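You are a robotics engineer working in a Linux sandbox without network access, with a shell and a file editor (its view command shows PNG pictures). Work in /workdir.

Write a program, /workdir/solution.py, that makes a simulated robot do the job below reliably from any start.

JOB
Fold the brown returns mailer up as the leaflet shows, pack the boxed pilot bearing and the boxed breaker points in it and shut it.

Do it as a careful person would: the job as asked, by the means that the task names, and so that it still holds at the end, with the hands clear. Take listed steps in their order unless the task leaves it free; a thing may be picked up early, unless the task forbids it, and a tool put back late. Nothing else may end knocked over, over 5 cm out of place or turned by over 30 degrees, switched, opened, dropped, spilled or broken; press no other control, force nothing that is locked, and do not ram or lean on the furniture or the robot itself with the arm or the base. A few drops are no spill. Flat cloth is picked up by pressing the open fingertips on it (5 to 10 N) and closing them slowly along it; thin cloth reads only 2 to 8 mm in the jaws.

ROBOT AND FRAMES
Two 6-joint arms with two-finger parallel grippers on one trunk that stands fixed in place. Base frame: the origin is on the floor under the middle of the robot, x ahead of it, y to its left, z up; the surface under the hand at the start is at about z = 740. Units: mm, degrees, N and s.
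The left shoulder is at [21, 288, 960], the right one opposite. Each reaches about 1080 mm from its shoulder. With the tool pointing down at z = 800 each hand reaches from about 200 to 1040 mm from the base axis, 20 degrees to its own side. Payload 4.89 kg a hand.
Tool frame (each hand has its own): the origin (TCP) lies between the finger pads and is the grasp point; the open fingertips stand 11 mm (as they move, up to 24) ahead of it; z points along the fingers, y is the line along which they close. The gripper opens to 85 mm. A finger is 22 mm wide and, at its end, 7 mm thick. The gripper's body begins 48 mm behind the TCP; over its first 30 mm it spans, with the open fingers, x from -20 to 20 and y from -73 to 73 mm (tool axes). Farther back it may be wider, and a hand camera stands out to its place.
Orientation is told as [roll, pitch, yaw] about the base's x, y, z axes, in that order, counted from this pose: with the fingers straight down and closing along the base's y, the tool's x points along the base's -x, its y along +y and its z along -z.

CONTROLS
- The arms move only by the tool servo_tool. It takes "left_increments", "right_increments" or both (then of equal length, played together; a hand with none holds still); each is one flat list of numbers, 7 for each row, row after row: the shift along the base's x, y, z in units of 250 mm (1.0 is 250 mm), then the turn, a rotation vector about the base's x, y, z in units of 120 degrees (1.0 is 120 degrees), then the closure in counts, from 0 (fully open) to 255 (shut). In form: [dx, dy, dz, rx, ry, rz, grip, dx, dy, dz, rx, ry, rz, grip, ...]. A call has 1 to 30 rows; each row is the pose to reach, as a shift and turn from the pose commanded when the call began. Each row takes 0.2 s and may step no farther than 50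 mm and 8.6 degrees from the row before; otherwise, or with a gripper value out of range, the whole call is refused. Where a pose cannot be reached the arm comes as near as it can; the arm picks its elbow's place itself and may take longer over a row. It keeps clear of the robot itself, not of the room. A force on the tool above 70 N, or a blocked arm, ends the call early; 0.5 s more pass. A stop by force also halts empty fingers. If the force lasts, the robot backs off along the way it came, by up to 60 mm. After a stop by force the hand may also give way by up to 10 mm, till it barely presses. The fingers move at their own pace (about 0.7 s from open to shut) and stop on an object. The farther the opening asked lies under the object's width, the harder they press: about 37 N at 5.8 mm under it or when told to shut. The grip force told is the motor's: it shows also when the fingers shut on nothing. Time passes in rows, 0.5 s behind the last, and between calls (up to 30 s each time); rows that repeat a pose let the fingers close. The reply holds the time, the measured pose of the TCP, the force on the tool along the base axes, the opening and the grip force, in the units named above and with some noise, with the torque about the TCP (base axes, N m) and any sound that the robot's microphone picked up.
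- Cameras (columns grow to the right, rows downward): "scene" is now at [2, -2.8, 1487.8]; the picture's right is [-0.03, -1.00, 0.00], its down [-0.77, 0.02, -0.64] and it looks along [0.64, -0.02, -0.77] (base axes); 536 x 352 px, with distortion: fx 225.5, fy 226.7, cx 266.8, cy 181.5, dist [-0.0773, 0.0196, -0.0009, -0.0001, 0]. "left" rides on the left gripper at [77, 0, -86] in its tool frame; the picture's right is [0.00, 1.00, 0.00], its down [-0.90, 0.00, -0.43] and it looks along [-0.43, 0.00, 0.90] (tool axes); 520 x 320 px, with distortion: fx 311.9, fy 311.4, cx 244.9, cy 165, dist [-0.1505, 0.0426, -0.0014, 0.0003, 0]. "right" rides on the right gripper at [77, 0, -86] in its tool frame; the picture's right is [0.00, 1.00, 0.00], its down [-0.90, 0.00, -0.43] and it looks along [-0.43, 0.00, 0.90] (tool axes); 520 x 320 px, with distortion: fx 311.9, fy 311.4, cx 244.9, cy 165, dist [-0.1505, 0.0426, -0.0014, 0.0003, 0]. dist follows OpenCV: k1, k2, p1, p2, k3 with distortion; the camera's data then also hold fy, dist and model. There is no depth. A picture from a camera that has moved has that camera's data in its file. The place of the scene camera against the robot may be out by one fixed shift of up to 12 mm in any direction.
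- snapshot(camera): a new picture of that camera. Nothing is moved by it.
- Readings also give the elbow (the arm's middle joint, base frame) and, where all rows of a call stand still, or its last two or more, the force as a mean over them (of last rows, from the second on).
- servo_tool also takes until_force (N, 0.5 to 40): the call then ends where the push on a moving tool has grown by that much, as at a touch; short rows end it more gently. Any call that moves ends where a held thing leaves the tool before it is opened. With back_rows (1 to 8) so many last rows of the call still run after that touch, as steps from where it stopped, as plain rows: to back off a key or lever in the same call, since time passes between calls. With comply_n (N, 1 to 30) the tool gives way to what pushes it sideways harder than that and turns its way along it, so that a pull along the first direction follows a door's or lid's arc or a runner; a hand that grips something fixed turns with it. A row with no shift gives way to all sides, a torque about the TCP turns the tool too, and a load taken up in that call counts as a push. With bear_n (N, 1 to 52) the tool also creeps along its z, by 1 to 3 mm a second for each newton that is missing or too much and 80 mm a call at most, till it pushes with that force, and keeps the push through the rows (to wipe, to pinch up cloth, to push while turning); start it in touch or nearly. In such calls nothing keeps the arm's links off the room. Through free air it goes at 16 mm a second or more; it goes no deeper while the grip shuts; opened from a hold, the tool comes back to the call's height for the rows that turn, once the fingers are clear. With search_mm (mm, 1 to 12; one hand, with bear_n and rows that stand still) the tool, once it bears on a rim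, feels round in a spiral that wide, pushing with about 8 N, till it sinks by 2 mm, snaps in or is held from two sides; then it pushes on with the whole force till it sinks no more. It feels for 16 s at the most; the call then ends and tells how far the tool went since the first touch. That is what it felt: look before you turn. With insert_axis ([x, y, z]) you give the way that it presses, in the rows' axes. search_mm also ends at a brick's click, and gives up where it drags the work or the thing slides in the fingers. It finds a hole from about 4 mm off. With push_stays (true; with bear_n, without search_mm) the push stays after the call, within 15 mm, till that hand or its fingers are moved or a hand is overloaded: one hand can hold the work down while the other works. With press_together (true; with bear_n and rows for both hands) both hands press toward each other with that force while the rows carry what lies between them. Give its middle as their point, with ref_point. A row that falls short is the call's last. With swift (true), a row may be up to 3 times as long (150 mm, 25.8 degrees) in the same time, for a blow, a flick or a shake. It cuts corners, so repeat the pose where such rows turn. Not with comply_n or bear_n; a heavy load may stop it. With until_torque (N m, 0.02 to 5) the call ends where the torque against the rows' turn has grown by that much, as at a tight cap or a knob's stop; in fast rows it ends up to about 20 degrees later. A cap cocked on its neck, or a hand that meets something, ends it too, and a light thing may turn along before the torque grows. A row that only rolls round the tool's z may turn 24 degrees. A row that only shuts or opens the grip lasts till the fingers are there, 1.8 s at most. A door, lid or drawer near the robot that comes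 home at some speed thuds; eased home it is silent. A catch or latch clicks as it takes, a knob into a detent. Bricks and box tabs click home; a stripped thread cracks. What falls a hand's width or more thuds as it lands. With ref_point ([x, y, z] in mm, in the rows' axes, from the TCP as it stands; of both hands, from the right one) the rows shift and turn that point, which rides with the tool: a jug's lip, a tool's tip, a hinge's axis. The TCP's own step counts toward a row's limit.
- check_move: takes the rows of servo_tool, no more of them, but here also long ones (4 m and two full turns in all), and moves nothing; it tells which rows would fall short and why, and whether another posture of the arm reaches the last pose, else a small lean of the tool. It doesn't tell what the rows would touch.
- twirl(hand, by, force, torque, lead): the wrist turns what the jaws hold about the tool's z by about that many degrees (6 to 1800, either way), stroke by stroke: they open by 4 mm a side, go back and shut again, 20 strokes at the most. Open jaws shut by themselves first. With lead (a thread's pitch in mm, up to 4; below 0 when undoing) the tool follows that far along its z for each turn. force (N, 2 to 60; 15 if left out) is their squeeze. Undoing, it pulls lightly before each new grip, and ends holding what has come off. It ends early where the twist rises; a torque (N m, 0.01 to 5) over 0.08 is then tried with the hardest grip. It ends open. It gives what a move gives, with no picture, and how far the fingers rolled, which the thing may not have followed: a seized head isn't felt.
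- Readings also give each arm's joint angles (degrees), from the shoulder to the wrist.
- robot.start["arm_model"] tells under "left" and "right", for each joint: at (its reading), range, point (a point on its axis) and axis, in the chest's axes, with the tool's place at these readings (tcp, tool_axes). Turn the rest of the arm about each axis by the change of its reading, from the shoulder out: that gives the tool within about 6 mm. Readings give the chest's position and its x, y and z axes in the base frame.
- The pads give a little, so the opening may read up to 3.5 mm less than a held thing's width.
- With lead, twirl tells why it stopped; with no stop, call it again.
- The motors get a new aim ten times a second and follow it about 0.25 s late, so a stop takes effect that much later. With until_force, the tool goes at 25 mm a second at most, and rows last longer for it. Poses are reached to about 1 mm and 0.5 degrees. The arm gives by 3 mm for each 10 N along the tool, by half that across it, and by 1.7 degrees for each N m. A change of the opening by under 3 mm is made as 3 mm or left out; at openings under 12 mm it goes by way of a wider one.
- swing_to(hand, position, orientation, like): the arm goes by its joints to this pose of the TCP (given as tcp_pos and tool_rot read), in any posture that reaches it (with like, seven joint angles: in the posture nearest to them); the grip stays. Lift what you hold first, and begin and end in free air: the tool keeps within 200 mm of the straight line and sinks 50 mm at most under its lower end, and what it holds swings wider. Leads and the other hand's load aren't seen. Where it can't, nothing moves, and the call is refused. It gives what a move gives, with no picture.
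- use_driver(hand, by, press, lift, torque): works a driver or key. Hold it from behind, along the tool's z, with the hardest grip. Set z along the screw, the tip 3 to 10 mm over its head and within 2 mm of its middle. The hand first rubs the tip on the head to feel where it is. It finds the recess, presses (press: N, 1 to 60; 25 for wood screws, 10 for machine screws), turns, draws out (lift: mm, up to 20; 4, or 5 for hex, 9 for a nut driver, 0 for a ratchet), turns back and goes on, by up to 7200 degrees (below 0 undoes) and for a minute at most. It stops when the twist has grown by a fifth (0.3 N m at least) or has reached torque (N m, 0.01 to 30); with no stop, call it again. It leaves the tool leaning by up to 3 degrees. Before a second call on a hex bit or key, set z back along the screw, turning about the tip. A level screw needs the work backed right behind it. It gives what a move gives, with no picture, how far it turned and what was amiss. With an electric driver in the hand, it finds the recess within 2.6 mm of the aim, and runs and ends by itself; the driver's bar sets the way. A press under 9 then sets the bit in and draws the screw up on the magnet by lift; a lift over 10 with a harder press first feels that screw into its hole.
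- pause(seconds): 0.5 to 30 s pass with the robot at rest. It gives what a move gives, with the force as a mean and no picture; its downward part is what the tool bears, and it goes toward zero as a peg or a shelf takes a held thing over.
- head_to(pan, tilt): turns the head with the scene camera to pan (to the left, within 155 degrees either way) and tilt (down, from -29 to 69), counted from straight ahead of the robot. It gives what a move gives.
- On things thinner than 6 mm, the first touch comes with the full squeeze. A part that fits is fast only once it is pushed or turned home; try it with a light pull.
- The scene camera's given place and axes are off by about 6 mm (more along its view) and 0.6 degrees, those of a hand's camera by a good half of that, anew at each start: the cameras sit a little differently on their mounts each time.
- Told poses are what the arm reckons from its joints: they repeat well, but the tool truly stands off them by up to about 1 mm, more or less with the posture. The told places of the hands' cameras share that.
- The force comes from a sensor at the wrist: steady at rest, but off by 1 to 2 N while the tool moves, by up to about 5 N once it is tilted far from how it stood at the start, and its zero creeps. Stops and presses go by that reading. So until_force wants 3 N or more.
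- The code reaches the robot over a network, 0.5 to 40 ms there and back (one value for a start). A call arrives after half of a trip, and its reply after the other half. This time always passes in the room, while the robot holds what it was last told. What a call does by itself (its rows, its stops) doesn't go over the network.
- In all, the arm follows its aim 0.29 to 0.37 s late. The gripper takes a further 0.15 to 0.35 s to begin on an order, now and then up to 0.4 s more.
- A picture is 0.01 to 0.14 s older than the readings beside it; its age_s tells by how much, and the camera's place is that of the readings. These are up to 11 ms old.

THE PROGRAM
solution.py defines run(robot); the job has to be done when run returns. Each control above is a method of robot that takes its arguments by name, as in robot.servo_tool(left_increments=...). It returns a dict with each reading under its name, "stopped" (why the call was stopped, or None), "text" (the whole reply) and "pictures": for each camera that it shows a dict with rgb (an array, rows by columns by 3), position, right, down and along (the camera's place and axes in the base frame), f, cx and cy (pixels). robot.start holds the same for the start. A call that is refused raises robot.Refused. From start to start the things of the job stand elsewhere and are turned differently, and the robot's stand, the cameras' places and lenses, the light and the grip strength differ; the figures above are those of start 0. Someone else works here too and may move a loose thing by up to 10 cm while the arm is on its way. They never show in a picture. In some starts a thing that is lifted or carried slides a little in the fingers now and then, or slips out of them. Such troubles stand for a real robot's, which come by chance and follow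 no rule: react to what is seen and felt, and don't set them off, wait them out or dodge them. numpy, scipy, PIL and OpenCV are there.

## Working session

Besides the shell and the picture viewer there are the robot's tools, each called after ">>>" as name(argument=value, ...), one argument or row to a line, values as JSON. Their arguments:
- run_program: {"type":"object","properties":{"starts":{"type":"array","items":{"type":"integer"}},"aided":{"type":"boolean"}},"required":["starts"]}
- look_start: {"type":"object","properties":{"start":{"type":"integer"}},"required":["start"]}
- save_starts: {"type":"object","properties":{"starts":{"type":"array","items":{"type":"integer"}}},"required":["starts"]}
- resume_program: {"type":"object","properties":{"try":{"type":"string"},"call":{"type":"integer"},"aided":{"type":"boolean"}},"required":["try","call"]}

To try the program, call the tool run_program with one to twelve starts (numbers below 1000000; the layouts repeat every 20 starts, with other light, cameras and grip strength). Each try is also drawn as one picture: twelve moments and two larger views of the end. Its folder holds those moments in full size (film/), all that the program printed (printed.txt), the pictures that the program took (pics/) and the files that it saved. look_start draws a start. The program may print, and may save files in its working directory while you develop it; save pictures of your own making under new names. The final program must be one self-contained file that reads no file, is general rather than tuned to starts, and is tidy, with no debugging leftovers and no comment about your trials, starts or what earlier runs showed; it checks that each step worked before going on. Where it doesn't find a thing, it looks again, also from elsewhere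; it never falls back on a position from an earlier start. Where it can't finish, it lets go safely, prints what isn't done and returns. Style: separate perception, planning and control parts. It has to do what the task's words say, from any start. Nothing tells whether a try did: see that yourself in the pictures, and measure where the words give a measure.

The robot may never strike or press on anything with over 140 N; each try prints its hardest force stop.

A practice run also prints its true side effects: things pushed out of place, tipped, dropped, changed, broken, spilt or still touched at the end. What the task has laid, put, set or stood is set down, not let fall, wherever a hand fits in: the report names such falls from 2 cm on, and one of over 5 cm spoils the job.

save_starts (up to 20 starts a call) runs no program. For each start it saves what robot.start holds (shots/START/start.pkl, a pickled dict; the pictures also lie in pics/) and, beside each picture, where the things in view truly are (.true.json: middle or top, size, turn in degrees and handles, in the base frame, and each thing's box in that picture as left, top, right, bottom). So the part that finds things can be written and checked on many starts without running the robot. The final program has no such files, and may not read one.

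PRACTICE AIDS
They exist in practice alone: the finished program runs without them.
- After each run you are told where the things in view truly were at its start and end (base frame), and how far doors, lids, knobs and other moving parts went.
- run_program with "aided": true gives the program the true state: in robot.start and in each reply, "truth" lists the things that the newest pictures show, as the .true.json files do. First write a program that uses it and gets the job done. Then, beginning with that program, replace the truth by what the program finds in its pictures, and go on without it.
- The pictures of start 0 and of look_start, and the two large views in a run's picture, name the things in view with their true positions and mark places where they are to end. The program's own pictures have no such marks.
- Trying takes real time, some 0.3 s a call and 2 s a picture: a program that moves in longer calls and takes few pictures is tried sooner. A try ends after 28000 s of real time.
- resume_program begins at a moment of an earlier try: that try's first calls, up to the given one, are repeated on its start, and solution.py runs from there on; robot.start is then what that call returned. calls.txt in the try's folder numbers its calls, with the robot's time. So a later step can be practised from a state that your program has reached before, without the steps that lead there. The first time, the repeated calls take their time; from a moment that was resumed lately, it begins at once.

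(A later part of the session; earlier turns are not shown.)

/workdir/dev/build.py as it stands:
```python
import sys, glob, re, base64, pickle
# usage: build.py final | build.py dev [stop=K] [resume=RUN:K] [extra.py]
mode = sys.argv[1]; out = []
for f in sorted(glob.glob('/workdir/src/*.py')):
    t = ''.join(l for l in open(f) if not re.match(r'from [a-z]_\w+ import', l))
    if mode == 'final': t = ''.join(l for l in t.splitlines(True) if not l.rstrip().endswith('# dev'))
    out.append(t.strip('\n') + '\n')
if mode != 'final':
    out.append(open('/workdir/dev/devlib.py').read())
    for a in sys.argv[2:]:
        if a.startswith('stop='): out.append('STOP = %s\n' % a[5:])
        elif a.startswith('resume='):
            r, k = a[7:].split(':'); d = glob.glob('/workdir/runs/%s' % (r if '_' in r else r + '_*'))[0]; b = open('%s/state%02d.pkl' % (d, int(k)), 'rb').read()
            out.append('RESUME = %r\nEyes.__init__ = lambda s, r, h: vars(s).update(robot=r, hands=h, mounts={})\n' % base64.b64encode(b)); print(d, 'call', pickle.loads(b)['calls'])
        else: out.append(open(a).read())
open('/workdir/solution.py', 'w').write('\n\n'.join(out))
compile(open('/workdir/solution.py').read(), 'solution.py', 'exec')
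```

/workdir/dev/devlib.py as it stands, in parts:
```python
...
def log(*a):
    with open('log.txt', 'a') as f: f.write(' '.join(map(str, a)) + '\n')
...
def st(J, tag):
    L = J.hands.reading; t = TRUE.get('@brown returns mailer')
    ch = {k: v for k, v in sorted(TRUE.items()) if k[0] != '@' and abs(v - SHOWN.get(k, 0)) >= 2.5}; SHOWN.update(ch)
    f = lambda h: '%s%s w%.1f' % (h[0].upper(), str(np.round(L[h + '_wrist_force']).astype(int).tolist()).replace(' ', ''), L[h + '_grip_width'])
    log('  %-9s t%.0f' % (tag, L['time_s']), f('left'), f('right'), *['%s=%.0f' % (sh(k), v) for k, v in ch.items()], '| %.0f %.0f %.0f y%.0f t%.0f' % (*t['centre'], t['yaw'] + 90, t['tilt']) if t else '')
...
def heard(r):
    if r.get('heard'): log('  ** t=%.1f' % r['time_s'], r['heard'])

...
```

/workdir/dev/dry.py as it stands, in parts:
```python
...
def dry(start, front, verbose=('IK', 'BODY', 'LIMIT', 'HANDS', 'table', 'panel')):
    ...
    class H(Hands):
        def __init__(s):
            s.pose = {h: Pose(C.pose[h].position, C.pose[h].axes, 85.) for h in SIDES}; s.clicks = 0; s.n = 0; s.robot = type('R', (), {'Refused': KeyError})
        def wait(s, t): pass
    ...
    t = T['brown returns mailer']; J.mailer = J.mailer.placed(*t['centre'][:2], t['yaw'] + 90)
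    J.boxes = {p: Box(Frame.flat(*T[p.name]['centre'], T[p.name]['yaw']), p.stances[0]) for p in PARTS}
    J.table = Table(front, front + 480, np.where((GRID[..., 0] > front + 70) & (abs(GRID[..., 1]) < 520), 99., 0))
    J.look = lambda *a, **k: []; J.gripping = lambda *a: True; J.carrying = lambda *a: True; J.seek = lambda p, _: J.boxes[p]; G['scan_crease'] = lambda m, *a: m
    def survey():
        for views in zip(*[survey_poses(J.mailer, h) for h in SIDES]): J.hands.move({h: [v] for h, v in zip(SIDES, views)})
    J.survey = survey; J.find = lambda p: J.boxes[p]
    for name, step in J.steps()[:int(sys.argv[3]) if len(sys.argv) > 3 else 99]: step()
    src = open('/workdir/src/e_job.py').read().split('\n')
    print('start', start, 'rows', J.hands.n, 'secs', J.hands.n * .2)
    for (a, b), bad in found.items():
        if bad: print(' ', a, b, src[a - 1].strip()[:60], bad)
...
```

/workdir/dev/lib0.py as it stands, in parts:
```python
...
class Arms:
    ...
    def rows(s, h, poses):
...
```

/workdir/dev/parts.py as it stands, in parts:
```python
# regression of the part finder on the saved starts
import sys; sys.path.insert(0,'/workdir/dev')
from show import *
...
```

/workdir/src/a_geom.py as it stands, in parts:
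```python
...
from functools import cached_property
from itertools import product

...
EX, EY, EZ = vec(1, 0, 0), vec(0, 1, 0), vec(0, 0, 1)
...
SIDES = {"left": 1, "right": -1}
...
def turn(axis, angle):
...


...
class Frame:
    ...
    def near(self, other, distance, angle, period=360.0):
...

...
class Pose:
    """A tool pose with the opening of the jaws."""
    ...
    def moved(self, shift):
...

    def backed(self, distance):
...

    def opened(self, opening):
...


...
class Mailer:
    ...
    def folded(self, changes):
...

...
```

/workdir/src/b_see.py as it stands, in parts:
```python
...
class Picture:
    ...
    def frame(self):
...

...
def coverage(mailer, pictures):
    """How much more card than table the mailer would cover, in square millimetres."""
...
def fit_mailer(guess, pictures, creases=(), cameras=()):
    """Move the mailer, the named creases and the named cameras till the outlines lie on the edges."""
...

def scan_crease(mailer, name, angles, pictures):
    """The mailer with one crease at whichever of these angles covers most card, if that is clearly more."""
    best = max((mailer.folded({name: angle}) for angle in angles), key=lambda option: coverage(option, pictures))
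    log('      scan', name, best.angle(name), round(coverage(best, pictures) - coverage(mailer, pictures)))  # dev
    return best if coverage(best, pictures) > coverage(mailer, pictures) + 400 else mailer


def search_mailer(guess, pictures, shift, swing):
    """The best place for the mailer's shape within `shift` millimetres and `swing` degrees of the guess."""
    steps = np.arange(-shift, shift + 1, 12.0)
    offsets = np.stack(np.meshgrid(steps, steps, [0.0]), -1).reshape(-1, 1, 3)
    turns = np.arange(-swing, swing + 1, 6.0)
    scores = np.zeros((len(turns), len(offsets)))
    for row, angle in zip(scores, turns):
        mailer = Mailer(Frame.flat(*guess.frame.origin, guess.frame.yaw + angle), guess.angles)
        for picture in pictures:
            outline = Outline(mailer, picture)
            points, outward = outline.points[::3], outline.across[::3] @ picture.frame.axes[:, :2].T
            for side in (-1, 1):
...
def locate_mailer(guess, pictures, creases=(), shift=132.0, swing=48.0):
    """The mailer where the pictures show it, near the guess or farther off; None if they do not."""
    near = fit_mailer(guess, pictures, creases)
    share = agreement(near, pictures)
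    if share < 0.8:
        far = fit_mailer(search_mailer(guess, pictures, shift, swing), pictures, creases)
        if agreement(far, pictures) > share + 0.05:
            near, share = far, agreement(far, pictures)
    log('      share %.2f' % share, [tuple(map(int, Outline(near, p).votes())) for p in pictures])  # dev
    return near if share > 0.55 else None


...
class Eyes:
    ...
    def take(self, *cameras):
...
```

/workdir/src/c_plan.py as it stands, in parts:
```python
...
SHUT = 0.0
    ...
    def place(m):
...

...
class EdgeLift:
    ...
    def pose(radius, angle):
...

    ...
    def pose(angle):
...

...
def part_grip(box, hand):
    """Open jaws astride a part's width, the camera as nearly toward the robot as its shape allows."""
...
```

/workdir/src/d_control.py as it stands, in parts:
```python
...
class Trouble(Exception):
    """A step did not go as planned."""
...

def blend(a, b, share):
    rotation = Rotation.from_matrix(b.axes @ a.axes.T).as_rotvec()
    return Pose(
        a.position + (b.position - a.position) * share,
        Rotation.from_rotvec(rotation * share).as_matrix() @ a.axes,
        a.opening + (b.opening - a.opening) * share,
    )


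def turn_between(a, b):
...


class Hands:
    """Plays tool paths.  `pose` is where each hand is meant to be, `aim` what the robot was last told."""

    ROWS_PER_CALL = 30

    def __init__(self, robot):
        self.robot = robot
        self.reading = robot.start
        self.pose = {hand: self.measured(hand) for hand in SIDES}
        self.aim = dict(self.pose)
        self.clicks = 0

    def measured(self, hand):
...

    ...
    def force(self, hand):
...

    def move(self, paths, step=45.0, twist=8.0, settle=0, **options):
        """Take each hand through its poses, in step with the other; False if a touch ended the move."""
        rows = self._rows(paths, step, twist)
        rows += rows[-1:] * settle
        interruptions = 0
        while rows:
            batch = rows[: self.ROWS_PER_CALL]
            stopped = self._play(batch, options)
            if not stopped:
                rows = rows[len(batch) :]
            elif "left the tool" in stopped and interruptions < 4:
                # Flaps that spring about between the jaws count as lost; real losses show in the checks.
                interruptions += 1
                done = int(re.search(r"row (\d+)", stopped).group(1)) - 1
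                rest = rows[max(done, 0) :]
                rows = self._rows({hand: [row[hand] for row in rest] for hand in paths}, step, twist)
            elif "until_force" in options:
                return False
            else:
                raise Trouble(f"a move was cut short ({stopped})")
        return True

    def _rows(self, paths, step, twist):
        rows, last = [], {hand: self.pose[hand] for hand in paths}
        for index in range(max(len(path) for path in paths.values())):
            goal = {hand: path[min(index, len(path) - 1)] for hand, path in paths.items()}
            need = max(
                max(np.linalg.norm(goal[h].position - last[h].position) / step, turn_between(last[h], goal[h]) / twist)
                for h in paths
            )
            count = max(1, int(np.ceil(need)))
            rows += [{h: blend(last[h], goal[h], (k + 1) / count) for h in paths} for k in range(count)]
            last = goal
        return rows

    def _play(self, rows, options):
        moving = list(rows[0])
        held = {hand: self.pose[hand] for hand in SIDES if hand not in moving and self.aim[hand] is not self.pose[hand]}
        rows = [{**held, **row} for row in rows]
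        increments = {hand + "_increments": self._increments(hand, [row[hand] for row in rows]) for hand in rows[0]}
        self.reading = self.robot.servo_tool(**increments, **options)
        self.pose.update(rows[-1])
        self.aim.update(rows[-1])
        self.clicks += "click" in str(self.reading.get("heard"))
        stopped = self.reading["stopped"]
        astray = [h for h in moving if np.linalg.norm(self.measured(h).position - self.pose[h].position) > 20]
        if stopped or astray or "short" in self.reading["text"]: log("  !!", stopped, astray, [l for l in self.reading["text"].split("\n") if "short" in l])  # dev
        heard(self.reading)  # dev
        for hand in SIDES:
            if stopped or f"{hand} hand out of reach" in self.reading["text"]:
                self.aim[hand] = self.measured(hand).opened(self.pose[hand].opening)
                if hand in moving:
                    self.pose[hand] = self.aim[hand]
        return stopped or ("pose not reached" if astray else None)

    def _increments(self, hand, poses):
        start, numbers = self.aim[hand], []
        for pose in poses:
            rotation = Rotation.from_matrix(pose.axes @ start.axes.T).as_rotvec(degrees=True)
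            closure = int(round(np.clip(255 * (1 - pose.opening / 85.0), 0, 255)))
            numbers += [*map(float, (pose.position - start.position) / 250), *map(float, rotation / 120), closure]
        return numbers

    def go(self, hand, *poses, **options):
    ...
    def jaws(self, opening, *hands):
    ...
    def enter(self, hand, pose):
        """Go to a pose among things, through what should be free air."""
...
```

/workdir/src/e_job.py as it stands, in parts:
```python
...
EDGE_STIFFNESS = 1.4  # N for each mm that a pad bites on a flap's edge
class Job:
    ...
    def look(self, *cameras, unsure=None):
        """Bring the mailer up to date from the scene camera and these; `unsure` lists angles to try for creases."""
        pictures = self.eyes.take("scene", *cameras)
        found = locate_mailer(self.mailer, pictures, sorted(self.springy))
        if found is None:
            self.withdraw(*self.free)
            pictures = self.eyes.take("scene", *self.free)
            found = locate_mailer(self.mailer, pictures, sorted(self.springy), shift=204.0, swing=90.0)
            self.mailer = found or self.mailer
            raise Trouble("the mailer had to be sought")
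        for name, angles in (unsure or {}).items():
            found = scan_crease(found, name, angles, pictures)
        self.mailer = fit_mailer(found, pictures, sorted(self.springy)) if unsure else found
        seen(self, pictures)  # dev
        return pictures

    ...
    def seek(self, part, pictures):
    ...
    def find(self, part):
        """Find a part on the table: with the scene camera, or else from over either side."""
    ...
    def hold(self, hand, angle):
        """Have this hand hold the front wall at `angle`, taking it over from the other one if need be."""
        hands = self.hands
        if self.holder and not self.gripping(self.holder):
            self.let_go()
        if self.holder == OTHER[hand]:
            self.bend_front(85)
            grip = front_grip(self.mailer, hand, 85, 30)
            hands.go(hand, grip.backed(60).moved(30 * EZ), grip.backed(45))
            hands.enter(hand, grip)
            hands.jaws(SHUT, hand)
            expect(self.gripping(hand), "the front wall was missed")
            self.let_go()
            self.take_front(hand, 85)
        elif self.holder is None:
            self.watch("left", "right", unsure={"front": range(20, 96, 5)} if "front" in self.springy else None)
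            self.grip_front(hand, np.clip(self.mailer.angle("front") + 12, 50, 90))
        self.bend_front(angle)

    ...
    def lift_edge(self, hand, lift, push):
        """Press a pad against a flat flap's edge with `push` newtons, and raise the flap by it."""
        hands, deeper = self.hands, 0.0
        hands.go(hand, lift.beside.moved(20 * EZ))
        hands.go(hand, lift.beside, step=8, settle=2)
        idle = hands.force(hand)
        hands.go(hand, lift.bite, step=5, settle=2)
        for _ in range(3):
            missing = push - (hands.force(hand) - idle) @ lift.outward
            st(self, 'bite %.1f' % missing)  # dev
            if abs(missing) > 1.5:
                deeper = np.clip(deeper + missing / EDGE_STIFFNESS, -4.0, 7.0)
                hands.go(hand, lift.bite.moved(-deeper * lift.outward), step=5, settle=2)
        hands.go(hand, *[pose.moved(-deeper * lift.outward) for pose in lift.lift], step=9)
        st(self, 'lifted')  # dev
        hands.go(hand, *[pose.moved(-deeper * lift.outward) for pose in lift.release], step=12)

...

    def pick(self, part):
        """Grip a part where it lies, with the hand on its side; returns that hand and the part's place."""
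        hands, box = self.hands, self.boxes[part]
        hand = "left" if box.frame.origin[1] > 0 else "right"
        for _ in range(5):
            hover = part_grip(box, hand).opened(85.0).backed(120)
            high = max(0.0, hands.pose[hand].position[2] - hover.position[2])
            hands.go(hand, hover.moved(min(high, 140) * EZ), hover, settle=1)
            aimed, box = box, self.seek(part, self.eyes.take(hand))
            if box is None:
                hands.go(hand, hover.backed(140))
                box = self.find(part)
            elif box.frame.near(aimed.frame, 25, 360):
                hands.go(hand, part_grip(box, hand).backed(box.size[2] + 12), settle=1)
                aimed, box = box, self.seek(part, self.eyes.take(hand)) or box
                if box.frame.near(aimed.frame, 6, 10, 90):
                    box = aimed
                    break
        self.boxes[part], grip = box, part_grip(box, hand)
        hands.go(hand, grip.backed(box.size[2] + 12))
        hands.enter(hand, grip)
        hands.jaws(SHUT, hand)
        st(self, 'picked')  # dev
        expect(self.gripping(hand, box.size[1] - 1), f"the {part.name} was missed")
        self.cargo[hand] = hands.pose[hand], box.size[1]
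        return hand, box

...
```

```bash
cd /workdir && cat > dev/ed.py <<'E'
B,C,D,J,A='src/b_see.py','src/c_plan.py','src/d_control.py','src/e_job.py','src/a_geom.py'
def sub(p,a,b):
    p='/workdir/'+p; t=open(p).read(); assert t.count(a)==1,(p,t.count(a),a); open(p,'w').write(t.replace(a,b))
def span(p,a,b,new):
    p='/workdir/'+p; t=open(p).read(); i=t.index(a); j=t.index(b,i+1); open(p,'w').write(t[:i]+new+t[j:])
E
python3 - <<'E'
import sys; sys.path.insert(0,'dev')
from ed import *
span(D,'def blend(a, b, share):','class Hands:','''def rotation_between(a, b):
    """The turn from one pose to another, in degrees; the wrist cannot swing the camera round the far side."""
    short = Rotation.from_matrix(b.axes @ a.axes.T).as_rotvec(degrees=True)
    angle = np.linalg.norm(short)
    if angle > 130 and (turn(short, angle / 2) @ a.axes)[0, 0] > 0:
        return short * (1 - 360 / angle)
    return short


def blend(a, b, share):
    return Pose(
        a.position + (b.position - a.position) * share,
        Rotation.from_rotvec(rotation_between(a, b) * share, degrees=True).as_matrix() @ a.axes,
        a.opening + (b.opening - a.opening) * share,
    )


def strides(a, b, step, twist):
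    """How many strides of `step` millimetres and `twist` degrees it takes from one pose to another."""
    return max(np.linalg.norm(b.position - a.position) / step, np.linalg.norm(rotation_between(a, b)) / twist)


''')
sub(D,'''            need = max(
                max(np.linalg.norm(goal[h].position - last[h].position) / step, turn_between(last[h], goal[h]) / twist)
                for h in paths
            )
            count = max(1, int(np.ceil(need)))
''','''            count = int(np.ceil(max(1, *[strides(last[hand], goal[hand], step, twist) for hand in paths])))
''')
sub(D,'ROWS_PER_CALL = 30','ROWS_PER_CALL = 30')
span(D,'        stopped = self.reading["stopped"]','    def _increments','''        stopped = self.reading["stopped"]
        if "out of reach" in self.reading["text"]:
            stopped = stopped or "out of reach"
        elif any(np.linalg.norm(self.measured(hand).position - self.pose[hand].position) > 24 for hand in moving):
            stopped = stopped or "pose not reached"
        if stopped: log("  !!", stopped if "left the tool" in stopped or "as was asked" in stopped else self.reading["text"][:900])  # dev
        if not stopped: lag(self)  # dev
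        heard(self.reading)  # dev
        if stopped:
            self.aim = {hand: self.measured(hand).opened(self.pose[hand].opening) for hand in SIDES}
            self.pose.update({hand: self.aim[hand] for hand in moving})
        return stopped

''')
sub(D,'''            elif "until_force" in options:
''','''            elif "until_force" in options and "force" in stopped:
''')
sub(B,'''def scan_crease(mailer, name, angles, pictures):
    """The mailer with one crease at whichever of these angles covers most card, if that is clearly more."""
    best = max((mailer.folded({name: angle}) for angle in angles), key=lambda option: coverage(option, pictures))
    log('      scan', name, best.angle(name), round(coverage(best, pictures) - coverage(mailer, pictures)))  # dev
    return best if coverage(best, pictures) > coverage(mailer, pictures) + 400 else mailer
''','''def scan_crease(mailer, name, angles, pictures):
    """The mailer with one crease at whichever of these angles covers most card, if that is clearly more."""
    best = max((mailer.folded({name: angle}) for angle in angles), key=lambda option: coverage(option, pictures))
    log('      scan', name, round(best.angle(name)), round(coverage(best, pictures) - coverage(mailer, pictures)))  # dev
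    return best if coverage(best, pictures) > coverage(mailer, pictures) + 400 else mailer


def fit_creases(guess, pictures, creases):
    """As `fit_mailer`, but a crease goes far from the guess only where the pictures clearly show that."""
    found = fit_mailer(guess, pictures, creases)
    borne_out = [
        name
        for name in creases
        if abs(found.angle(name) - guess.angle(name)) < 10
        or scan_crease(found.folded({name: guess.angle(name)}), name, [found.angle(name)], pictures).angle(name) == found.angle(name)
    ]
    return found if borne_out == list(creases) else fit_mailer(guess, pictures, borne_out)
''')
sub(B,'near = fit_mailer(guess, pictures, creases)','near = fit_creases(guess, pictures, creases)')
sub(B,'far = fit_mailer(search','far = fit_creases(search')
sub(J,'self.mailer = fit_mailer(found, pictures, sorted(self.springy)) if unsure','self.mailer = fit_creases(found, pictures, sorted(self.springy)) if unsure')
span(J,'        for _ in range(5):\n            hover','        hands.jaws(SHUT, hand)','''        self.boxes[part] = box = self.close_in(part, hand)
        hands.enter(hand, part_grip(box, hand))
''')
sub(J,'''    def pick(self, part):
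        """Grip a part where it lies, with the hand on its side; returns that hand and the part's place."""
        hands, box = self.hands, self.boxes[part]
        hand = "left" if box.frame.origin[1] > 0 else "right"
''','''    def close_in(self, part, hand):
        """Bring the open jaws just over a part, following it if it is moved; returns its place."""
        hands, box = self.hands, self.boxes[part]
        for _ in range(5):
            hover = part_grip(box, hand).opened(85.0).backed(120)
            high = max(0.0, hands.pose[hand].position[2] - hover.position[2])
            hands.go(hand, hover.moved(min(high, 140) * EZ), hover, settle=1)
            aimed, box = box, self.seek(part, self.eyes.take(hand))
            if box is None:
                hands.go(hand, hover.backed(140))
                box = self.find(part)
            elif box.frame.near(aimed.frame, 25, 360):
                hands.go(hand, part_grip(box, hand).backed(box.size[2] + 12), settle=1)
                close = self.seek(part, self.eyes.take(hand))
                if close and close.frame.near(box.frame, 7, 12, 90):
                    return box
        raise Trouble(f"the {part.name} does not stay in view")

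    def pick(self, part):
        """Grip a part where it lies, with the hand on its side; returns that hand and the part's place."""
        hands, hand = self.hands, "left" if self.boxes[part].frame.origin[1] > 0 else "right"
''')
sub(J,'''            missing = push - (hands.force(hand) - idle) @ lift.outward
            st(self, 'bite %.1f' % missing)  # dev
            if abs(missing) > 1.5:
                deeper = np.clip(deeper + missing / EDGE_STIFFNESS, -4.0, 7.0)
                hands.go(hand, lift.bite.moved(-deeper * lift.outward), step=5, settle=2)
''','''            missing = push - (hands.force(hand) - idle) @ lift.outward
            st(self, 'bite %.1f' % missing)  # dev
            if abs(missing) < 1.5:
                break
            deeper = np.clip(deeper + missing / EDGE_STIFFNESS, -4.0, 7.0)
            hands.go(hand, lift.bite.moved(-deeper * lift.outward), step=5, settle=2)
''')
E
cat >> dev/devlib.py <<'E'
def lag(H):
    for h in SIDES:
        m = H.measured(h); d = np.linalg.norm(m.position - H.aim[h].position); a = np.linalg.norm(rotation_between(m, H.aim[h]))
        if np.linalg.norm(H.force(h)) < 4 and (d > 3.5 or a > 2): log('  lag', h, 't%.0f %.1f mm %.1f deg' % (H.reading['time_s'], d, a))
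E
sed -n '/    def _increments/,/return numbers/p' src/d_control.py; grep -h "out of reach" runs/04*/log.txt runs/05*/log.txt | grep -v "joint 6" | cut -c1-250 | head; grep -c "blue by left\|yellow by right" runs/056*/log.txt;  grep -h -B2 "picked" runs/056*/log.txt | cut -c1-70 | head -40
```

```text
    def _increments(self, hand, poses):
        start, numbers = self.aim[hand], []
        for pose in poses:
            rotation = Rotation.from_matrix(pose.axes @ start.axes.T).as_rotvec(degrees=True)
            closure = int(round(np.clip(255 * (1 - pose.opening / 85.0), 0, 255)))
            numbers += [*map(float, (pose.position - start.position) / 250), *map(float, rotation / 120), closure]
        return numbers
runs/056_start102/log.txt:13
runs/056_start103/log.txt:3
runs/056_start104/log.txt:11
runs/056_start105/log.txt:9
runs/056_start106/log.txt:12
runs/056_start107/log.txt:9
  yellow by right 565 -343 y68  err -0.7 -1.4 +0
  yellow by right 565 -344 y68  err -1.1 -1.6 +0
  picked    t18 L[0,0,0] w85.2 R[0,0,0] w36.0 | 512 -37 741 y-19 t0
--
  blue by left 616 336 y164  err -2.3 +1.2 -0
  blue by left 615 336 y74  err -3.4 +1.1 -0
  picked    t38 L[0,0,1] w52.0 R[0,0,0] w51.5 | 512 -37 741 y-19 t0
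--
  yellow by right 570 -435 y68  err -1.3 -1.4 +0
  yellow by right 569 -436 y69  err -1.5 -1.5 +1
  picked    t320 L[0,0,0] w85.2 R[0,-1,0] w36.0 | 566 1 741 y1 t0
--
  blue by scene 680 335 y73  err -2.2 +0.7 -1
  blue by left 680 335 y-16  err -2.4 +1.0 -0
  picked    t354 L[0,0,0] w0.0 R[0,0,-1] w84.8 | 566 1 741 y1 t0
--
  blue by left 748 392 y-16  err -2.0 +1.0 +0
  blue by left 747 392 y-16  err -3.4 +1.3 +0
  picked    t373 L[0,0,0] w52.0 R[1,0,-1] w85.2 | 566 1 741 y1 t0
--
  yellow by right 644 -236 y106  err -0.7 -0.6 -0
  yellow by right 644 -235 y106  err -1.0 -0.4 -0
  picked    t21 L[0,0,0] w85.2 R[1,0,0] w36.0 | 626 154 741 y17 t0
--
  yellow by right 637 -256 y-32  err -0.4 -0.0 +1
  yellow by right 637 -256 y148  err -0.3 +0.1 +1
  picked    t20 L[0,1,-1] w85.3 R[0,0,0] w35.9 | 509 32 741 y16 t0
--
  blue by left 604 362 y39  err -1.0 +0.3 +0
  blue by left 604 362 y39  err -1.1 +0.5 +0
  picked    t38 L[0,0,0] w52.0 R[0,0,0] w51.5 | 509 32 741 y16 t0
--
  yellow by right 680 -305 y-32  err -0.1 +0.2 +0
  yellow by right 679 -305 y-32  err -0.6 +0.0 -0
  picked    t344 L[0,1,-1] w85.3 R[0,0,0] w35.9 | 570 3 741 y1 t0
--
  blue by left 620 429 y129  err -0.8 +0.2 +0
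  blue by left 620 429 y39  err -1.3 +0.4 +0
  picked    t377 L[0,0,-1] w52.0 R[0,0,0] w85.3 | 571 3 741 y1 t0
--
```

```bash
cd /workdir && python3 - <<'E'
import sys; sys.path.insert(0,'dev')
from ed import *
span(D,'        stopped = self.reading["stopped"]','    def _increments','''        stopped = self.reading["stopped"]
        astray = any(np.linalg.norm(self.measured(hand).position - self.pose[hand].position) > 24 for hand in moving)
        short = astray or "out of reach" in self.reading["text"]
        if stopped or short: log("  !!", stopped if stopped and ("left the tool" in stopped or "as was asked" in stopped) else self.reading["text"][:900])  # dev
        else: lag(self)  # dev
        heard(self.reading)  # dev
        if stopped or short:
            for hand in SIDES if stopped else moving:
                self.aim[hand] = self.measured(hand).opened(self.pose[hand].opening)
            self.pose.update({hand: self.aim[hand] for hand in moving})
        return stopped or ("out of reach" if short else None)

    def _short_turn(self, row):
        return all(np.linalg.norm(rotation_between(self.aim[hand], pose)) < 170 for hand, pose in row.items())

''')
sub(D,'batch = rows[: self.ROWS_PER_CALL]','batch = list(takewhile(self._short_turn, rows[: self.ROWS_PER_CALL]))')
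sub(A,'from itertools import product','from itertools import product, takewhile')
sub('dev/devlib.py','(d > 3.5 or a > 2)','(d > 2.5 or a > 1.5)')
sub('dev/dry.py',"s.clicks = 0;","s.aim = s.pose; s.clicks = 0;")
E
python3 dev/dry.py 3 480 3 | cut -c1-200; python3 dev/build.py dev
```

```text
start 3 rows 346 secs 69.2
  285 0 hands.move({"left": [pin.moved(60 * EZ), pin.moved(8 * EZ)], {'HANDS': 28}
  261 290 hands.go(hand, lift.beside.moved(20 * EZ)) {'HANDS': 29}
  262 290 hands.go(hand, lift.beside, step=8, settle=2) {'HANDS': 21}
  264 290 hands.go(hand, lift.bite, step=5, settle=2) {'HANDS': 19}
  271 290 hands.go(hand, lift.bite.moved(-deeper * lift.outward), step {'HANDS': 20}
  272 290 hands.go(hand, *[pose.moved(-deeper * lift.outward) for pose {'HANDS': 22}
```

>>> run_program(
  starts=[103,108,111,112,113,114],
  aided=true,
)

```text
start 103: the program ran to its end; ended at 469 s after 277 calls; force stops 0; side effects: none; picture: runs/058_start103/film.png
truly, at the start (base frame, mm): brown returns mailer middle [626.0, 154.0, 741.0], turned -73.0 degrees; boxed pilot bearing middle [664.0, 433.0, 749.0], turned -121.0 degrees; brown returns mailer inside top [630.0, 155.0, 743.0], turned -73.0 degrees; boxed breaker points middle [645.0, -235.0, 749.0], turned 106.0 degrees; brown returns mailer left inner wall middle [571.0, 334.0, 741.0], turned to -0.0 degrees (shut 90.0, open 0.0); brown returns mailer left wall top middle [581.0, 302.0, 741.0], turned to -0.0 degrees (shut 90.0, open 0.0); brown returns mailer left outer wall middle [591.0, 269.0, 741.0], turned to -0.0 degrees (shut 90.0, open 0.0); brown returns mailer left front ear middle [517.0, 233.0, 741.0], turned to -0.0 degrees (shut 90.0, open 0.0); brown returns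 mailer left back ear middle [673.0, 281.0, 741.0], turned to 0.0 degrees (shut 90.0, open 0.0); brown returns mailer left lid wing middle [754.0, 298.0, 741.0], turned to 0.0 degrees (shut 90.0, open 0.0); brown returns mailer front wall middle [547.0, 130.0, 741.0], turned to 0.0 degrees (shut 90.0, open 0.0); brown returns mailer back wall middle [706.0, 178.0, 741.0], turned to -0.0 degrees (shut 90.0, open 0.0); brown returns mailer right front ear middle [579.0, 27.0, 741.0], turned to -0.0 degrees (shut 90.0, open 0.0); brown returns mailer right inner wall middle [681.0, -27.0, 741.0], turned to -0.0 degrees (shut 90.0, open 0.0); brown returns mailer lid middle [783.0, 202.0, 741.0], turned to -0.0 degrees (shut 90.0, open 0.0); brown returns mailer right wall top middle [671.0, 6.0, 741.0], turned to -0.0 degrees (shut 90.0, open 0.0)
truly, at the end (base frame, mm): brown returns mailer left wall top middle [572.0, 87.0, 804.0], turned to 92.3 degrees (shut 90.0, open 0.0); brown returns mailer right wall top middle [571.0, -84.0, 804.0], turned to 92.1 degrees (shut 90.0, open 0.0); brown returns mailer left lid wing middle [573.0, 79.0, 779.0], turned to 89.0 degrees (shut 90.0, open 0.0); brown returns mailer right lid wing middle [572.0, -76.0, 779.0], turned to 89.1 degrees (shut 90.0, open 0.0); brown returns mailer left outer wall middle [572.0, 90.0, 773.0], turned to 89.6 degrees (shut 90.0, open 0.0); brown returns mailer right outer wall middle [571.0, -87.0, 773.0], turned to 89.6 degrees (shut 90.0, open 0.0); brown returns mailer left inner wall middle [572.0, 83.0, 774.0], turned to 87.0 degrees (shut 90.0, open 0.0); brown returns mailer right inner wall middle [571.0, -80.0, 774.0], turned to 87.2 degrees (shut 90.0, open 0.0); brown returns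 mailer lid middle [572.0, 1.0, 802.0], turned to 91.5 degrees (shut 90.0, open 0.0); brown returns mailer back wall middle [622.0, 1.0, 773.0], turned to 91.2 degrees (shut 90.0, open 0.0); brown returns mailer front wall middle [519.0, 2.0, 773.0], turned to 89.2 degrees (shut 90.0, open 0.0)
truly, parts that move: brown returns mailer left inner wall turns from 90 (shut) to 0 (open) degrees: -0 at the start, -0 to 108.8 on the way, 87 at the end; brown returns mailer left wall top turns from 90 (shut) to 0 (open) degrees: -0 at the start, -0 to 98.4 on the way, 92.3 at the end; brown returns mailer left outer wall turns from 90 (shut) to 0 (open) degrees: -0 at the start, -0 to 90.4 on the way, 89.6 at the end; brown returns mailer left front ear turns from 90 (shut) to 0 (open) degrees: -0 at the start, -0 to 169.4 on the way, 89.4 at the end; brown returns mailer left back ear turns from 90 (shut) to 0 (open) degrees: 0 at the start, -49.9 to 163.5 on the way, 89.5 at the end; brown returns mailer left lid wing turns from 90 (shut) to 0 (open) degrees: 0 at the start, 0 to 169.5 on the way, 89 at the end; brown returns mailer front wall turns from 90 (shut) to 0 (open) degrees: 0 at the start, 0 to 89.9 on the way, 89.2 at the end; brown returns mailer back wall turns from 90 (shut) to 0 (open) degrees: -0 at the start, -0 to 154.2 on the way, 91.2 at the end
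The mailer is folded, packed and shut.

start 108: the program ran to its end; ended at 483 s after 297 calls; force stops 1, the hardest at 70 N; side effects: none; picture: runs/058_start108/film.png
truly, at the start (base frame, mm): brown returns mailer middle [616.0, -164.0, 741.0], turned -121.0 degrees; boxed pilot bearing middle [681.0, 229.0, 749.0], turned 14.0 degrees; brown returns mailer inside top [619.0, -166.0, 743.0], turned -121.0 degrees; boxed breaker points middle [638.0, -425.0, 749.0], turned 63.0 degrees; brown returns mailer right inner wall middle [520.0, -326.0, 741.0], turned to -0.0 degrees (shut 90.0, open 0.0); brown returns mailer right wall top middle [537.0, -297.0, 741.0], turned to -0.0 degrees (shut 90.0, open 0.0); brown returns mailer right back ear middle [631.0, -298.0, 741.0], turned to 0.0 degrees (shut 90.0, open 0.0); brown returns mailer right outer wall middle [555.0, -267.0, 741.0], turned to -0.0 degrees (shut 90.0, open 0.0); brown returns mailer left front ear middle [600.0, -29.0, 741.0], turned to -0.0 degrees (shut 90.0, open 0.0); brown returns mailer left inner wall middle [712.0, -1.0, 741.0], turned to -0.0 degrees (shut 90.0, open 0.0); brown returns mailer left wall top middle [695.0, -30.0, 741.0], turned to -0.0 degrees (shut 90.0, open 0.0); brown returns mailer right lid wing middle [706.0, -333.0, 741.0], turned to 0.0 degrees (shut 90.0, open 0.0); brown returns mailer left outer wall middle [677.0, -60.0, 741.0], turned to -0.0 degrees (shut 90.0, open 0.0); brown returns mailer right front ear middle [491.0, -215.0, 741.0], turned to -0.0 degrees (shut 90.0, open 0.0); brown returns mailer back wall middle [687.0, -206.0, 741.0], turned to -0.0 degrees (shut 90.0, open 0.0); brown returns mailer front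 wall middle [545.0, -121.0, 741.0], turned to 0.0 degrees (shut 90.0, open 0.0)
truly, at the end (base frame, mm): brown returns mailer left wall top middle [568.0, 93.0, 804.0], turned to 90.8 degrees (shut 90.0, open 0.0); brown returns mailer right wall top middle [575.0, -78.0, 804.0], turned to 93.5 degrees (shut 90.0, open 0.0); brown returns mailer left lid wing middle [570.0, 85.0, 779.0], turned to 89.0 degrees (shut 90.0, open 0.0); brown returns mailer right lid wing middle [576.0, -70.0, 779.0], turned to 89.0 degrees (shut 90.0, open 0.0); brown returns mailer left outer wall middle [568.0, 96.0, 773.0], turned to 89.6 degrees (shut 90.0, open 0.0); brown returns mailer right outer wall middle [575.0, -81.0, 773.0], turned to 89.6 degrees (shut 90.0, open 0.0); brown returns mailer left inner wall middle [568.0, 89.0, 774.0], turned to 88.5 degrees (shut 90.0, open 0.0); brown returns mailer right inner wall middle [575.0, -74.0, 773.0], turned to 85.9 degrees (shut 90.0, open 0.0); brown returns mailer lid middle [572.0, 7.0, 802.0], turned to 91.5 degrees (shut 90.0, open 0.0); brown returns mailer back wall middle [622.0, 9.0, 773.0], turned to 91.1 degrees (shut 90.0, open 0.0); brown returns mailer front wall middle [520.0, 5.0, 773.0], turned to 89.2 degrees (shut 90.0, open 0.0); mailer leaflet middle [1016.0, -25.0, 873.0], turned -78.0 degrees
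truly, parts that move: brown returns mailer right inner wall turns from 90 (shut) to 0 (open) degrees: -0 at the start, -0.3 to 108.8 on the way, 85.9 at the end; brown returns mailer right wall top turns from 90 (shut) to 0 (open) degrees: -0 at the start, -0 to 98.4 on the way, 93.5 at the end; brown returns mailer right back ear turns from 90 (shut) to 0 (open) degrees: 0 at the start, -48.7 to 164.3 on the way, 89.4 at the end; brown returns mailer right outer wall turns from 90 (shut) to 0 (open) degrees: -0 at the start, -0 to 90.4 on the way, 89.6 at the end; brown returns mailer left front ear turns from 90 (shut) to 0 (open) degrees: -0 at the start, -0 to 170.9 on the way, 89.4 at the end; brown returns mailer left inner wall turns from 90 (shut) to 0 (open) degrees: -0 at the start, -0 to 108.9 on the way, 88.5 at the end; brown returns mailer left wall top turns from 90 (shut) to 0 (open) degrees: -0 at the start, -0 to 98.1 on the way, 90.8 at the end; brown returns mailer right lid wing turns from 90 (shut) to 0 (open) degrees: 0 at the start, 0 to 166 on the way, 89 at the end
Could not raise the front wall: a move was cut short (stopped in row 3 (right hand): the force on the tool passed its limit at 70 N (the readings are from after the stop); the commanded pose is now the measured one)
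The mailer is folded, packed and shut.

start 111: the program ran to its end; ended at 493 s after 303 calls; force stops 0; side effects: none; picture: runs/058_start111/film.png
truly, at the start (base frame, mm): brown returns mailer middle [680.0, 132.0, 741.0], turned -51.0 degrees; boxed pilot bearing middle [717.0, 385.0, 749.0], turned 145.0 degrees; brown returns mailer inside top [683.0, 135.0, 743.0], turned -51.0 degrees; boxed breaker points middle [696.0, -237.0, 749.0], turned 108.0 degrees; brown returns mailer left inner wall middle [561.0, 279.0, 741.0], turned to -0.0 degrees (shut 90.0, open 0.0); brown returns mailer left wall top middle [583.0, 253.0, 741.0], turned to -0.0 degrees (shut 90.0, open 0.0); brown returns mailer left outer wall middle [605.0, 226.0, 741.0], turned to -0.0 degrees (shut 90.0, open 0.0); brown returns mailer left front ear middle [549.0, 165.0, 741.0], turned to -0.0 degrees (shut 90.0, open 0.0); brown returns mailer left back ear middle [676.0, 267.0, 741.0], turned to 0.0 degrees (shut 90.0, open 0.0); brown returns mailer left lid wing middle [745.0, 314.0, 741.0], turned to 0.0 degrees (shut 90.0, open 0.0); brown returns mailer right front ear middle [684.0, -2.0, 741.0], turned to -0.0 degrees (shut 90.0, open 0.0); brown returns mailer front wall middle [616.0, 80.0, 741.0], turned to 0.0 degrees (shut 90.0, open 0.0); brown returns mailer back wall middle [745.0, 185.0, 741.0], turned to -0.0 degrees (shut 90.0, open 0.0); brown returns mailer lid middle [808.0, 236.0, 741.0], turned to -0.0 degrees (shut 90.0, open 0.0); brown returns mailer right wall top middle [778.0, 12.0, 741.0], turned to -0.0 degrees (shut 90.0, open 0.0); brown returns mailer right outer wall middle [756.0, 39.0, 741.0], turned to -0.0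 degrees (shut 90.0, open 0.0)
truly, at the end (base frame, mm): brown returns mailer left wall top middle [576.0, 88.0, 804.0], turned to 92.3 degrees (shut 90.0, open 0.0); brown returns mailer right wall top middle [572.0, -82.0, 804.0], turned to 91.7 degrees (shut 90.0, open 0.0); brown returns mailer left lid wing middle [577.0, 80.0, 779.0], turned to 89.0 degrees (shut 90.0, open 0.0); brown returns mailer left outer wall middle [576.0, 92.0, 773.0], turned to 89.6 degrees (shut 90.0, open 0.0); brown returns mailer right lid wing middle [573.0, -74.0, 779.0], turned to 89.1 degrees (shut 90.0, open 0.0); brown returns mailer left inner wall middle [575.0, 84.0, 774.0], turned to 87.0 degrees (shut 90.0, open 0.0); brown returns mailer right outer wall middle [572.0, -85.0, 773.0], turned to 89.6 degrees (shut 90.0, open 0.0); brown returns mailer right inner wall middle [572.0, -78.0, 774.0], turned to 87.6 degrees (shut 90.0, open 0.0); brown returns mailer lid middle [574.0, 3.0, 802.0], turned to 91.5 degrees (shut 90.0, open 0.0); brown returns mailer back wall middle [624.0, 2.0, 773.0], turned to 91.1 degrees (shut 90.0, open 0.0); brown returns mailer front wall middle [522.0, 4.0, 773.0], turned to 89.2 degrees (shut 90.0, open 0.0)
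truly, parts that move: brown returns mailer left inner wall turns from 90 (shut) to 0 (open) degrees: -0 at the start, -0.1 to 109 on the way, 87 at the end; brown returns mailer left wall top turns from 90 (shut) to 0 (open) degrees: -0 at the start, -0 to 98.2 on the way, 92.3 at the end; brown returns mailer left outer wall turns from 90 (shut) to 0 (open) degrees: -0 at the start, -0 to 90.4 on the way, 89.6 at the end; brown returns mailer left front ear turns from 90 (shut) to 0 (open) degrees: -0 at the start, -0 to 169.2 on the way, 89.4 at the end; brown returns mailer left back ear turns from 90 (shut) to 0 (open) degrees: 0 at the start, -48.3 to 164.3 on the way, 89.7 at the end; brown returns mailer left lid wing turns from 90 (shut) to 0 (open) degrees: 0 at the start, -0.4 to 169 on the way, 89 at the end; brown returns mailer right front ear turns from 90 (shut) to 0 (open) degrees: -0 at the start, -0 to 170.2 on the way, 89.4 at the end; brown returns mailer front wall turns from 90 (shut) to 0 (open) degrees: 0 at the start, 0 to 89.9 on the way, 89.2 at the end
The mailer is folded, packed and shut.

start 112: the program ran to its end; ended at 443 s after 261 calls; force stops 0; side effects: none; picture: runs/058_start112/film.png
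truly, at the start (base frame, mm): brown returns mailer middle [690.0, -28.0, 741.0], turned -60.0 degrees; boxed pilot bearing middle [730.0, 228.0, 749.0], turned 158.0 degrees; brown returns mailer inside top [693.0, -26.0, 743.0], turned -60.0 degrees; boxed breaker points middle [724.0, -306.0, 749.0], turned 77.0 degrees; brown returns mailer right front ear middle [673.0, -162.0, 741.0], turned to -0.0 degrees (shut 90.0, open 0.0); brown returns mailer left inner wall middle [595.0, 135.0, 741.0], turned to -0.0 degrees (shut 90.0, open 0.0); brown returns mailer left wall top middle [612.0, 106.0, 741.0], turned to -0.0 degrees (shut 90.0, open 0.0); brown returns mailer front wall middle [618.0, -70.0, 741.0], turned to 0.0 degrees (shut 90.0, open 0.0); brown returns mailer left outer wall middle [630.0, 75.0, 741.0], turned to -0.0 degrees (shut 90.0, open 0.0); brown returns mailer left front ear middle [565.0, 24.0, 741.0], turned to -0.0 degrees (shut 90.0, open 0.0); brown returns mailer right outer wall middle [750.0, -132.0, 741.0], turned to -0.0 degrees (shut 90.0, open 0.0); brown returns mailer right wall top middle [767.0, -163.0, 741.0], turned to -0.0 degrees (shut 90.0, open 0.0); brown returns mailer right inner wall middle [784.0, -192.0, 741.0], turned to -0.0 degrees (shut 90.0, open 0.0); brown returns mailer left back ear middle [706.0, 105.0, 741.0], turned to 0.0 degrees (shut 90.0, open 0.0); brown returns mailer right back ear middle [814.0, -81.0, 741.0], turned to 0.0 degrees (shut 90.0, open 0.0); brown returns mailer left lid wing middle [782.0, 140.0, 741.0], turned to 0.0 degrees (shut 90.0, open 0.0)
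truly, at the end (base frame, mm): brown returns mailer left wall top middle [575.0, 88.0, 804.0], turned to 92.4 degrees (shut 90.0, open 0.0); brown returns mailer right wall top middle [572.0, -83.0, 804.0], turned to 92.9 degrees (shut 90.0, open 0.0); brown returns mailer left lid wing middle [576.0, 80.0, 779.0], turned to 89.0 degrees (shut 90.0, open 0.0); brown returns mailer right lid wing middle [574.0, -75.0, 779.0], turned to 89.0 degrees (shut 90.0, open 0.0); brown returns mailer left outer wall middle [575.0, 91.0, 773.0], turned to 89.6 degrees (shut 90.0, open 0.0); brown returns mailer right outer wall middle [572.0, -86.0, 773.0], turned to 89.6 degrees (shut 90.0, open 0.0); brown returns mailer left inner wall middle [575.0, 84.0, 774.0], turned to 86.9 degrees (shut 90.0, open 0.0); brown returns mailer right inner wall middle [572.0, -79.0, 774.0], turned to 86.4 degrees (shut 90.0, open 0.0); brown returns mailer lid middle [574.0, 2.0, 802.0], turned to 91.5 degrees (shut 90.0, open 0.0); brown returns mailer back wall middle [624.0, 2.0, 773.0], turned to 91.2 degrees (shut 90.0, open 0.0); brown returns mailer front wall middle [521.0, 3.0, 773.0], turned to 89.2 degrees (shut 90.0, open 0.0); mailer leaflet middle [1070.0, 89.0, 873.0], turned -81.0 degrees
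truly, parts that move: brown returns mailer right front ear turns from 90 (shut) to 0 (open) degrees: -0 at the start, -0 to 171.4 on the way, 89.4 at the end; brown returns mailer left inner wall turns from 90 (shut) to 0 (open) degrees: -0 at the start, -0 to 108.6 on the way, 86.9 at the end; brown returns mailer left wall top turns from 90 (shut) to 0 (open) degrees: -0 at the start, -0 to 98.4 on the way, 92.4 at the end; brown returns mailer front wall turns from 90 (shut) to 0 (open) degrees: 0 at the start, 0 to 90 on the way, 89.2 at the end; brown returns mailer left outer wall turns from 90 (shut) to 0 (open) degrees: -0 at the start, -0.1 to 90.4 on the way, 89.6 at the end; brown returns mailer left front ear turns from 90 (shut) to 0 (open) degrees: -0 at the start, -0 to 169.9 on the way, 89.4 at the end; brown returns mailer right outer wall turns from 90 (shut) to 0 (open) degrees: -0 at the start, -0.3 to 90.4 on the way, 89.6 at the end; brown returns mailer right wall top turns from 90 (shut) to 0 (open) degrees: -0 at the start, -0 to 98.1 on the way, 92.9 at the end
The mailer is folded, packed and shut.

start 113: the program ran to its end; ended at 478 s after 274 calls; force stops 0; side effects: none; picture: runs/058_start113/film.png
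truly, at the start (base frame, mm): brown returns mailer middle [524.0, -52.0, 741.0], turned -113.0 degrees; boxed pilot bearing middle [629.0, 281.0, 749.0], turned 53.0 degrees; brown returns mailer inside top [528.0, -54.0, 743.0], turned -113.0 degrees; boxed breaker points middle [570.0, -309.0, 749.0], turned -2.0 degrees; brown returns mailer left inner wall middle [597.0, 122.0, 741.0], turned to -0.0 degrees (shut 90.0, open 0.0); brown returns mailer right lid wing middle [637.0, -208.0, 741.0], turned to 0.0 degrees (shut 90.0, open 0.0); brown returns mailer left wall top middle [584.0, 90.0, 741.0], turned to -0.0 degrees (shut 90.0, open 0.0); brown returns mailer right back ear middle [558.0, -183.0, 741.0], turned to 0.0 degrees (shut 90.0, open 0.0); brown returns mailer left outer wall middle [570.0, 58.0, 741.0], turned to -0.0 degrees (shut 90.0, open 0.0); brown returns mailer left front ear middle [490.0, 78.0, 741.0], turned to -0.0 degrees (shut 90.0, open 0.0); brown returns mailer right inner wall middle [451.0, -226.0, 741.0], turned to -0.0 degrees (shut 90.0, open 0.0); brown returns mailer right wall top middle [464.0, -195.0, 741.0], turned to -0.0 degrees (shut 90.0, open 0.0); brown returns mailer right outer wall middle [477.0, -163.0, 741.0], turned to -0.0 degrees (shut 90.0, open 0.0); brown returns mailer tuck flap middle [747.0, -146.0, 741.0], turned to -0.0 degrees (shut 90.0, open 0.0); brown returns mailer lid middle [676.0, -116.0, 741.0], turned to -0.0 degrees (shut 90.0, open 0.0); brown returns mailer left back ear middle [641.0, 15.0, 741.0], turned to 0.0 degrees (shut 90.0, open 0.0)
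truly, at the end (base frame, mm): brown returns mailer left wall top middle [570.0, 93.0, 804.0], turned to 91.9 degrees (shut 90.0, open 0.0); brown returns mailer right wall top middle [571.0, -78.0, 804.0], turned to 93.0 degrees (shut 90.0, open 0.0); brown returns mailer left lid wing middle [572.0, 85.0, 779.0], turned to 89.0 degrees (shut 90.0, open 0.0); brown returns mailer right lid wing middle [573.0, -70.0, 779.0], turned to 89.0 degrees (shut 90.0, open 0.0); brown returns mailer left outer wall middle [570.0, 96.0, 773.0], turned to 89.6 degrees (shut 90.0, open 0.0); brown returns mailer left inner wall middle [570.0, 89.0, 774.0], turned to 87.4 degrees (shut 90.0, open 0.0); brown returns mailer right outer wall middle [571.0, -81.0, 773.0], turned to 89.6 degrees (shut 90.0, open 0.0); brown returns mailer right inner wall middle [571.0, -74.0, 773.0], turned to 86.4 degrees (shut 90.0, open 0.0); brown returns mailer lid middle [571.0, 8.0, 802.0], turned to 91.5 degrees (shut 90.0, open 0.0); brown returns mailer back wall middle [621.0, 8.0, 773.0], turned to 91.1 degrees (shut 90.0, open 0.0); brown returns mailer front wall middle [519.0, 7.0, 773.0], turned to 89.2 degrees (shut 90.0, open 0.0); mailer leaflet middle [966.0, -1.0, 873.0], turned -101.0 degrees
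truly, parts that move: brown returns mailer left inner wall turns from 90 (shut) to 0 (open) degrees: -0 at the start, -0 to 110.8 on the way, 87.4 at the end; brown returns mailer right lid wing turns from 90 (shut) to 0 (open) degrees: 0 at the start, 0 to 165.9 on the way, 89 at the end; brown returns mailer left wall top turns from 90 (shut) to 0 (open) degrees: -0 at the start, -0 to 98.2 on the way, 91.9 at the end; brown returns mailer right back ear turns from 90 (shut) to 0 (open) degrees: 0 at the start, -53.1 to 162.9 on the way, 89.4 at the end; brown returns mailer left outer wall turns from 90 (shut) to 0 (open) degrees: -0 at the start, -0.1 to 90.4 on the way, 89.6 at the end; brown returns mailer left front ear turns from 90 (shut) to 0 (open) degrees: -0 at the start, -0 to 169.9 on the way, 89.4 at the end; brown returns mailer right inner wall turns from 90 (shut) to 0 (open) degrees: -0 at the start, -0.4 to 108.8 on the way, 86.4 at the end; brown returns mailer right wall top turns from 90 (shut) to 0 (open) degrees: -0 at the start, -0 to 99.2 on the way, 93 at the end
The mailer is folded, packed and shut.

start 114: the program ran to its end; ended at 464 s after 271 calls; force stops 0; side effects: none; picture: runs/058_start114/film.png
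truly, at the start (base frame, mm): brown returns mailer middle [492.0, 24.0, 741.0], turned -108.0 degrees; boxed pilot bearing middle [566.0, 336.0, 749.0], turned 123.0 degrees; brown returns mailer inside top [496.0, 23.0, 743.0], turned -108.0 degrees; boxed breaker points middle [625.0, -239.0, 749.0], turned -26.0 degrees; brown returns mailer left inner wall middle [551.0, 204.0, 741.0], turned to -0.0 degrees (shut 90.0, open 0.0); brown returns mailer left wall top middle [540.0, 171.0, 741.0], turned to -0.0 degrees (shut 90.0, open 0.0); brown returns mailer left outer wall middle [529.0, 138.0, 741.0], turned to -0.0 degrees (shut 90.0, open 0.0); brown returns mailer left back ear middle [603.0, 101.0, 741.0], turned to 0.0 degrees (shut 90.0, open 0.0); brown returns mailer right lid wing middle [616.0, -122.0, 741.0], turned to 0.0 degrees (shut 90.0, open 0.0); brown returns mailer left front ear middle [448.0, 152.0, 741.0], turned to -0.0 degrees (shut 90.0, open 0.0); brown returns mailer right back ear middle [536.0, -103.0, 741.0], turned to 0.0 degrees (shut 90.0, open 0.0); brown returns mailer left lid wing middle [679.0, 68.0, 741.0], turned to 0.0 degrees (shut 90.0, open 0.0); brown returns mailer lid middle [648.0, -27.0, 741.0], turned to -0.0 degrees (shut 90.0, open 0.0); brown returns mailer tuck flap middle [722.0, -51.0, 741.0], turned to -0.0 degrees (shut 90.0, open 0.0); brown returns mailer back wall middle [571.0, -2.0, 741.0], turned to -0.0 degrees (shut 90.0, open 0.0); brown returns mailer right wall top middle [443.0, -123.0, 741.0], turned to -0.0 degrees (shut 90.0, open 0.0)
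truly, at the end (base frame, mm): brown returns mailer left wall top middle [569.0, 88.0, 804.0], turned to 92.3 degrees (shut 90.0, open 0.0); brown returns mailer right wall top middle [571.0, -82.0, 804.0], turned to 93.1 degrees (shut 90.0, open 0.0); brown returns mailer left lid wing middle [571.0, 81.0, 779.0], turned to 89.0 degrees (shut 90.0, open 0.0); brown returns mailer right lid wing middle [573.0, -74.0, 779.0], turned to 89.0 degrees (shut 90.0, open 0.0); brown returns mailer left outer wall middle [569.0, 92.0, 773.0], turned to 89.6 degrees (shut 90.0, open 0.0); brown returns mailer left inner wall middle [569.0, 85.0, 774.0], turned to 87.0 degrees (shut 90.0, open 0.0); brown returns mailer right outer wall middle [571.0, -85.0, 773.0], turned to 89.6 degrees (shut 90.0, open 0.0); brown returns mailer right inner wall middle [571.0, -78.0, 773.0], turned to 86.2 degrees (shut 90.0, open 0.0); brown returns mailer lid middle [571.0, 3.0, 802.0], turned to 91.5 degrees (shut 90.0, open 0.0); brown returns mailer back wall middle [621.0, 4.0, 773.0], turned to 91.1 degrees (shut 90.0, open 0.0); brown returns mailer front wall middle [518.0, 3.0, 773.0], turned to 89.2 degrees (shut 90.0, open 0.0); mailer leaflet middle [960.0, 88.0, 873.0], turned -78.0 degrees
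truly, parts that move: brown returns mailer left inner wall turns from 90 (shut) to 0 (open) degrees: -0 at the start, -0 to 109.5 on the way, 87 at the end; brown returns mailer left wall top turns from 90 (shut) to 0 (open) degrees: -0 at the start, -0 to 98.9 on the way, 92.3 at the end; brown returns mailer left outer wall turns from 90 (shut) to 0 (open) degrees: -0 at the start, -0 to 90.4 on the way, 89.6 at the end; brown returns mailer left back ear turns from 90 (shut) to 0 (open) degrees: 0 at the start, -50.8 to 160.2 on the way, 89.7 at the end; brown returns mailer right lid wing turns from 90 (shut) to 0 (open) degrees: 0 at the start, 0 to 168.2 on the way, 89 at the end; brown returns mailer left front ear turns from 90 (shut) to 0 (open) degrees: -0 at the start, -0 to 172 on the way, 89.4 at the end; brown returns mailer right back ear turns from 90 (shut) to 0 (open) degrees: 0 at the start, -53.8 to 162.6 on the way, 89.4 at the end; brown returns mailer left lid wing turns from 90 (shut) to 0 (open) degrees: 0 at the start, 0 to 168.9 on the way, 89 at the end
The mailer is folded, packed and shut.
```

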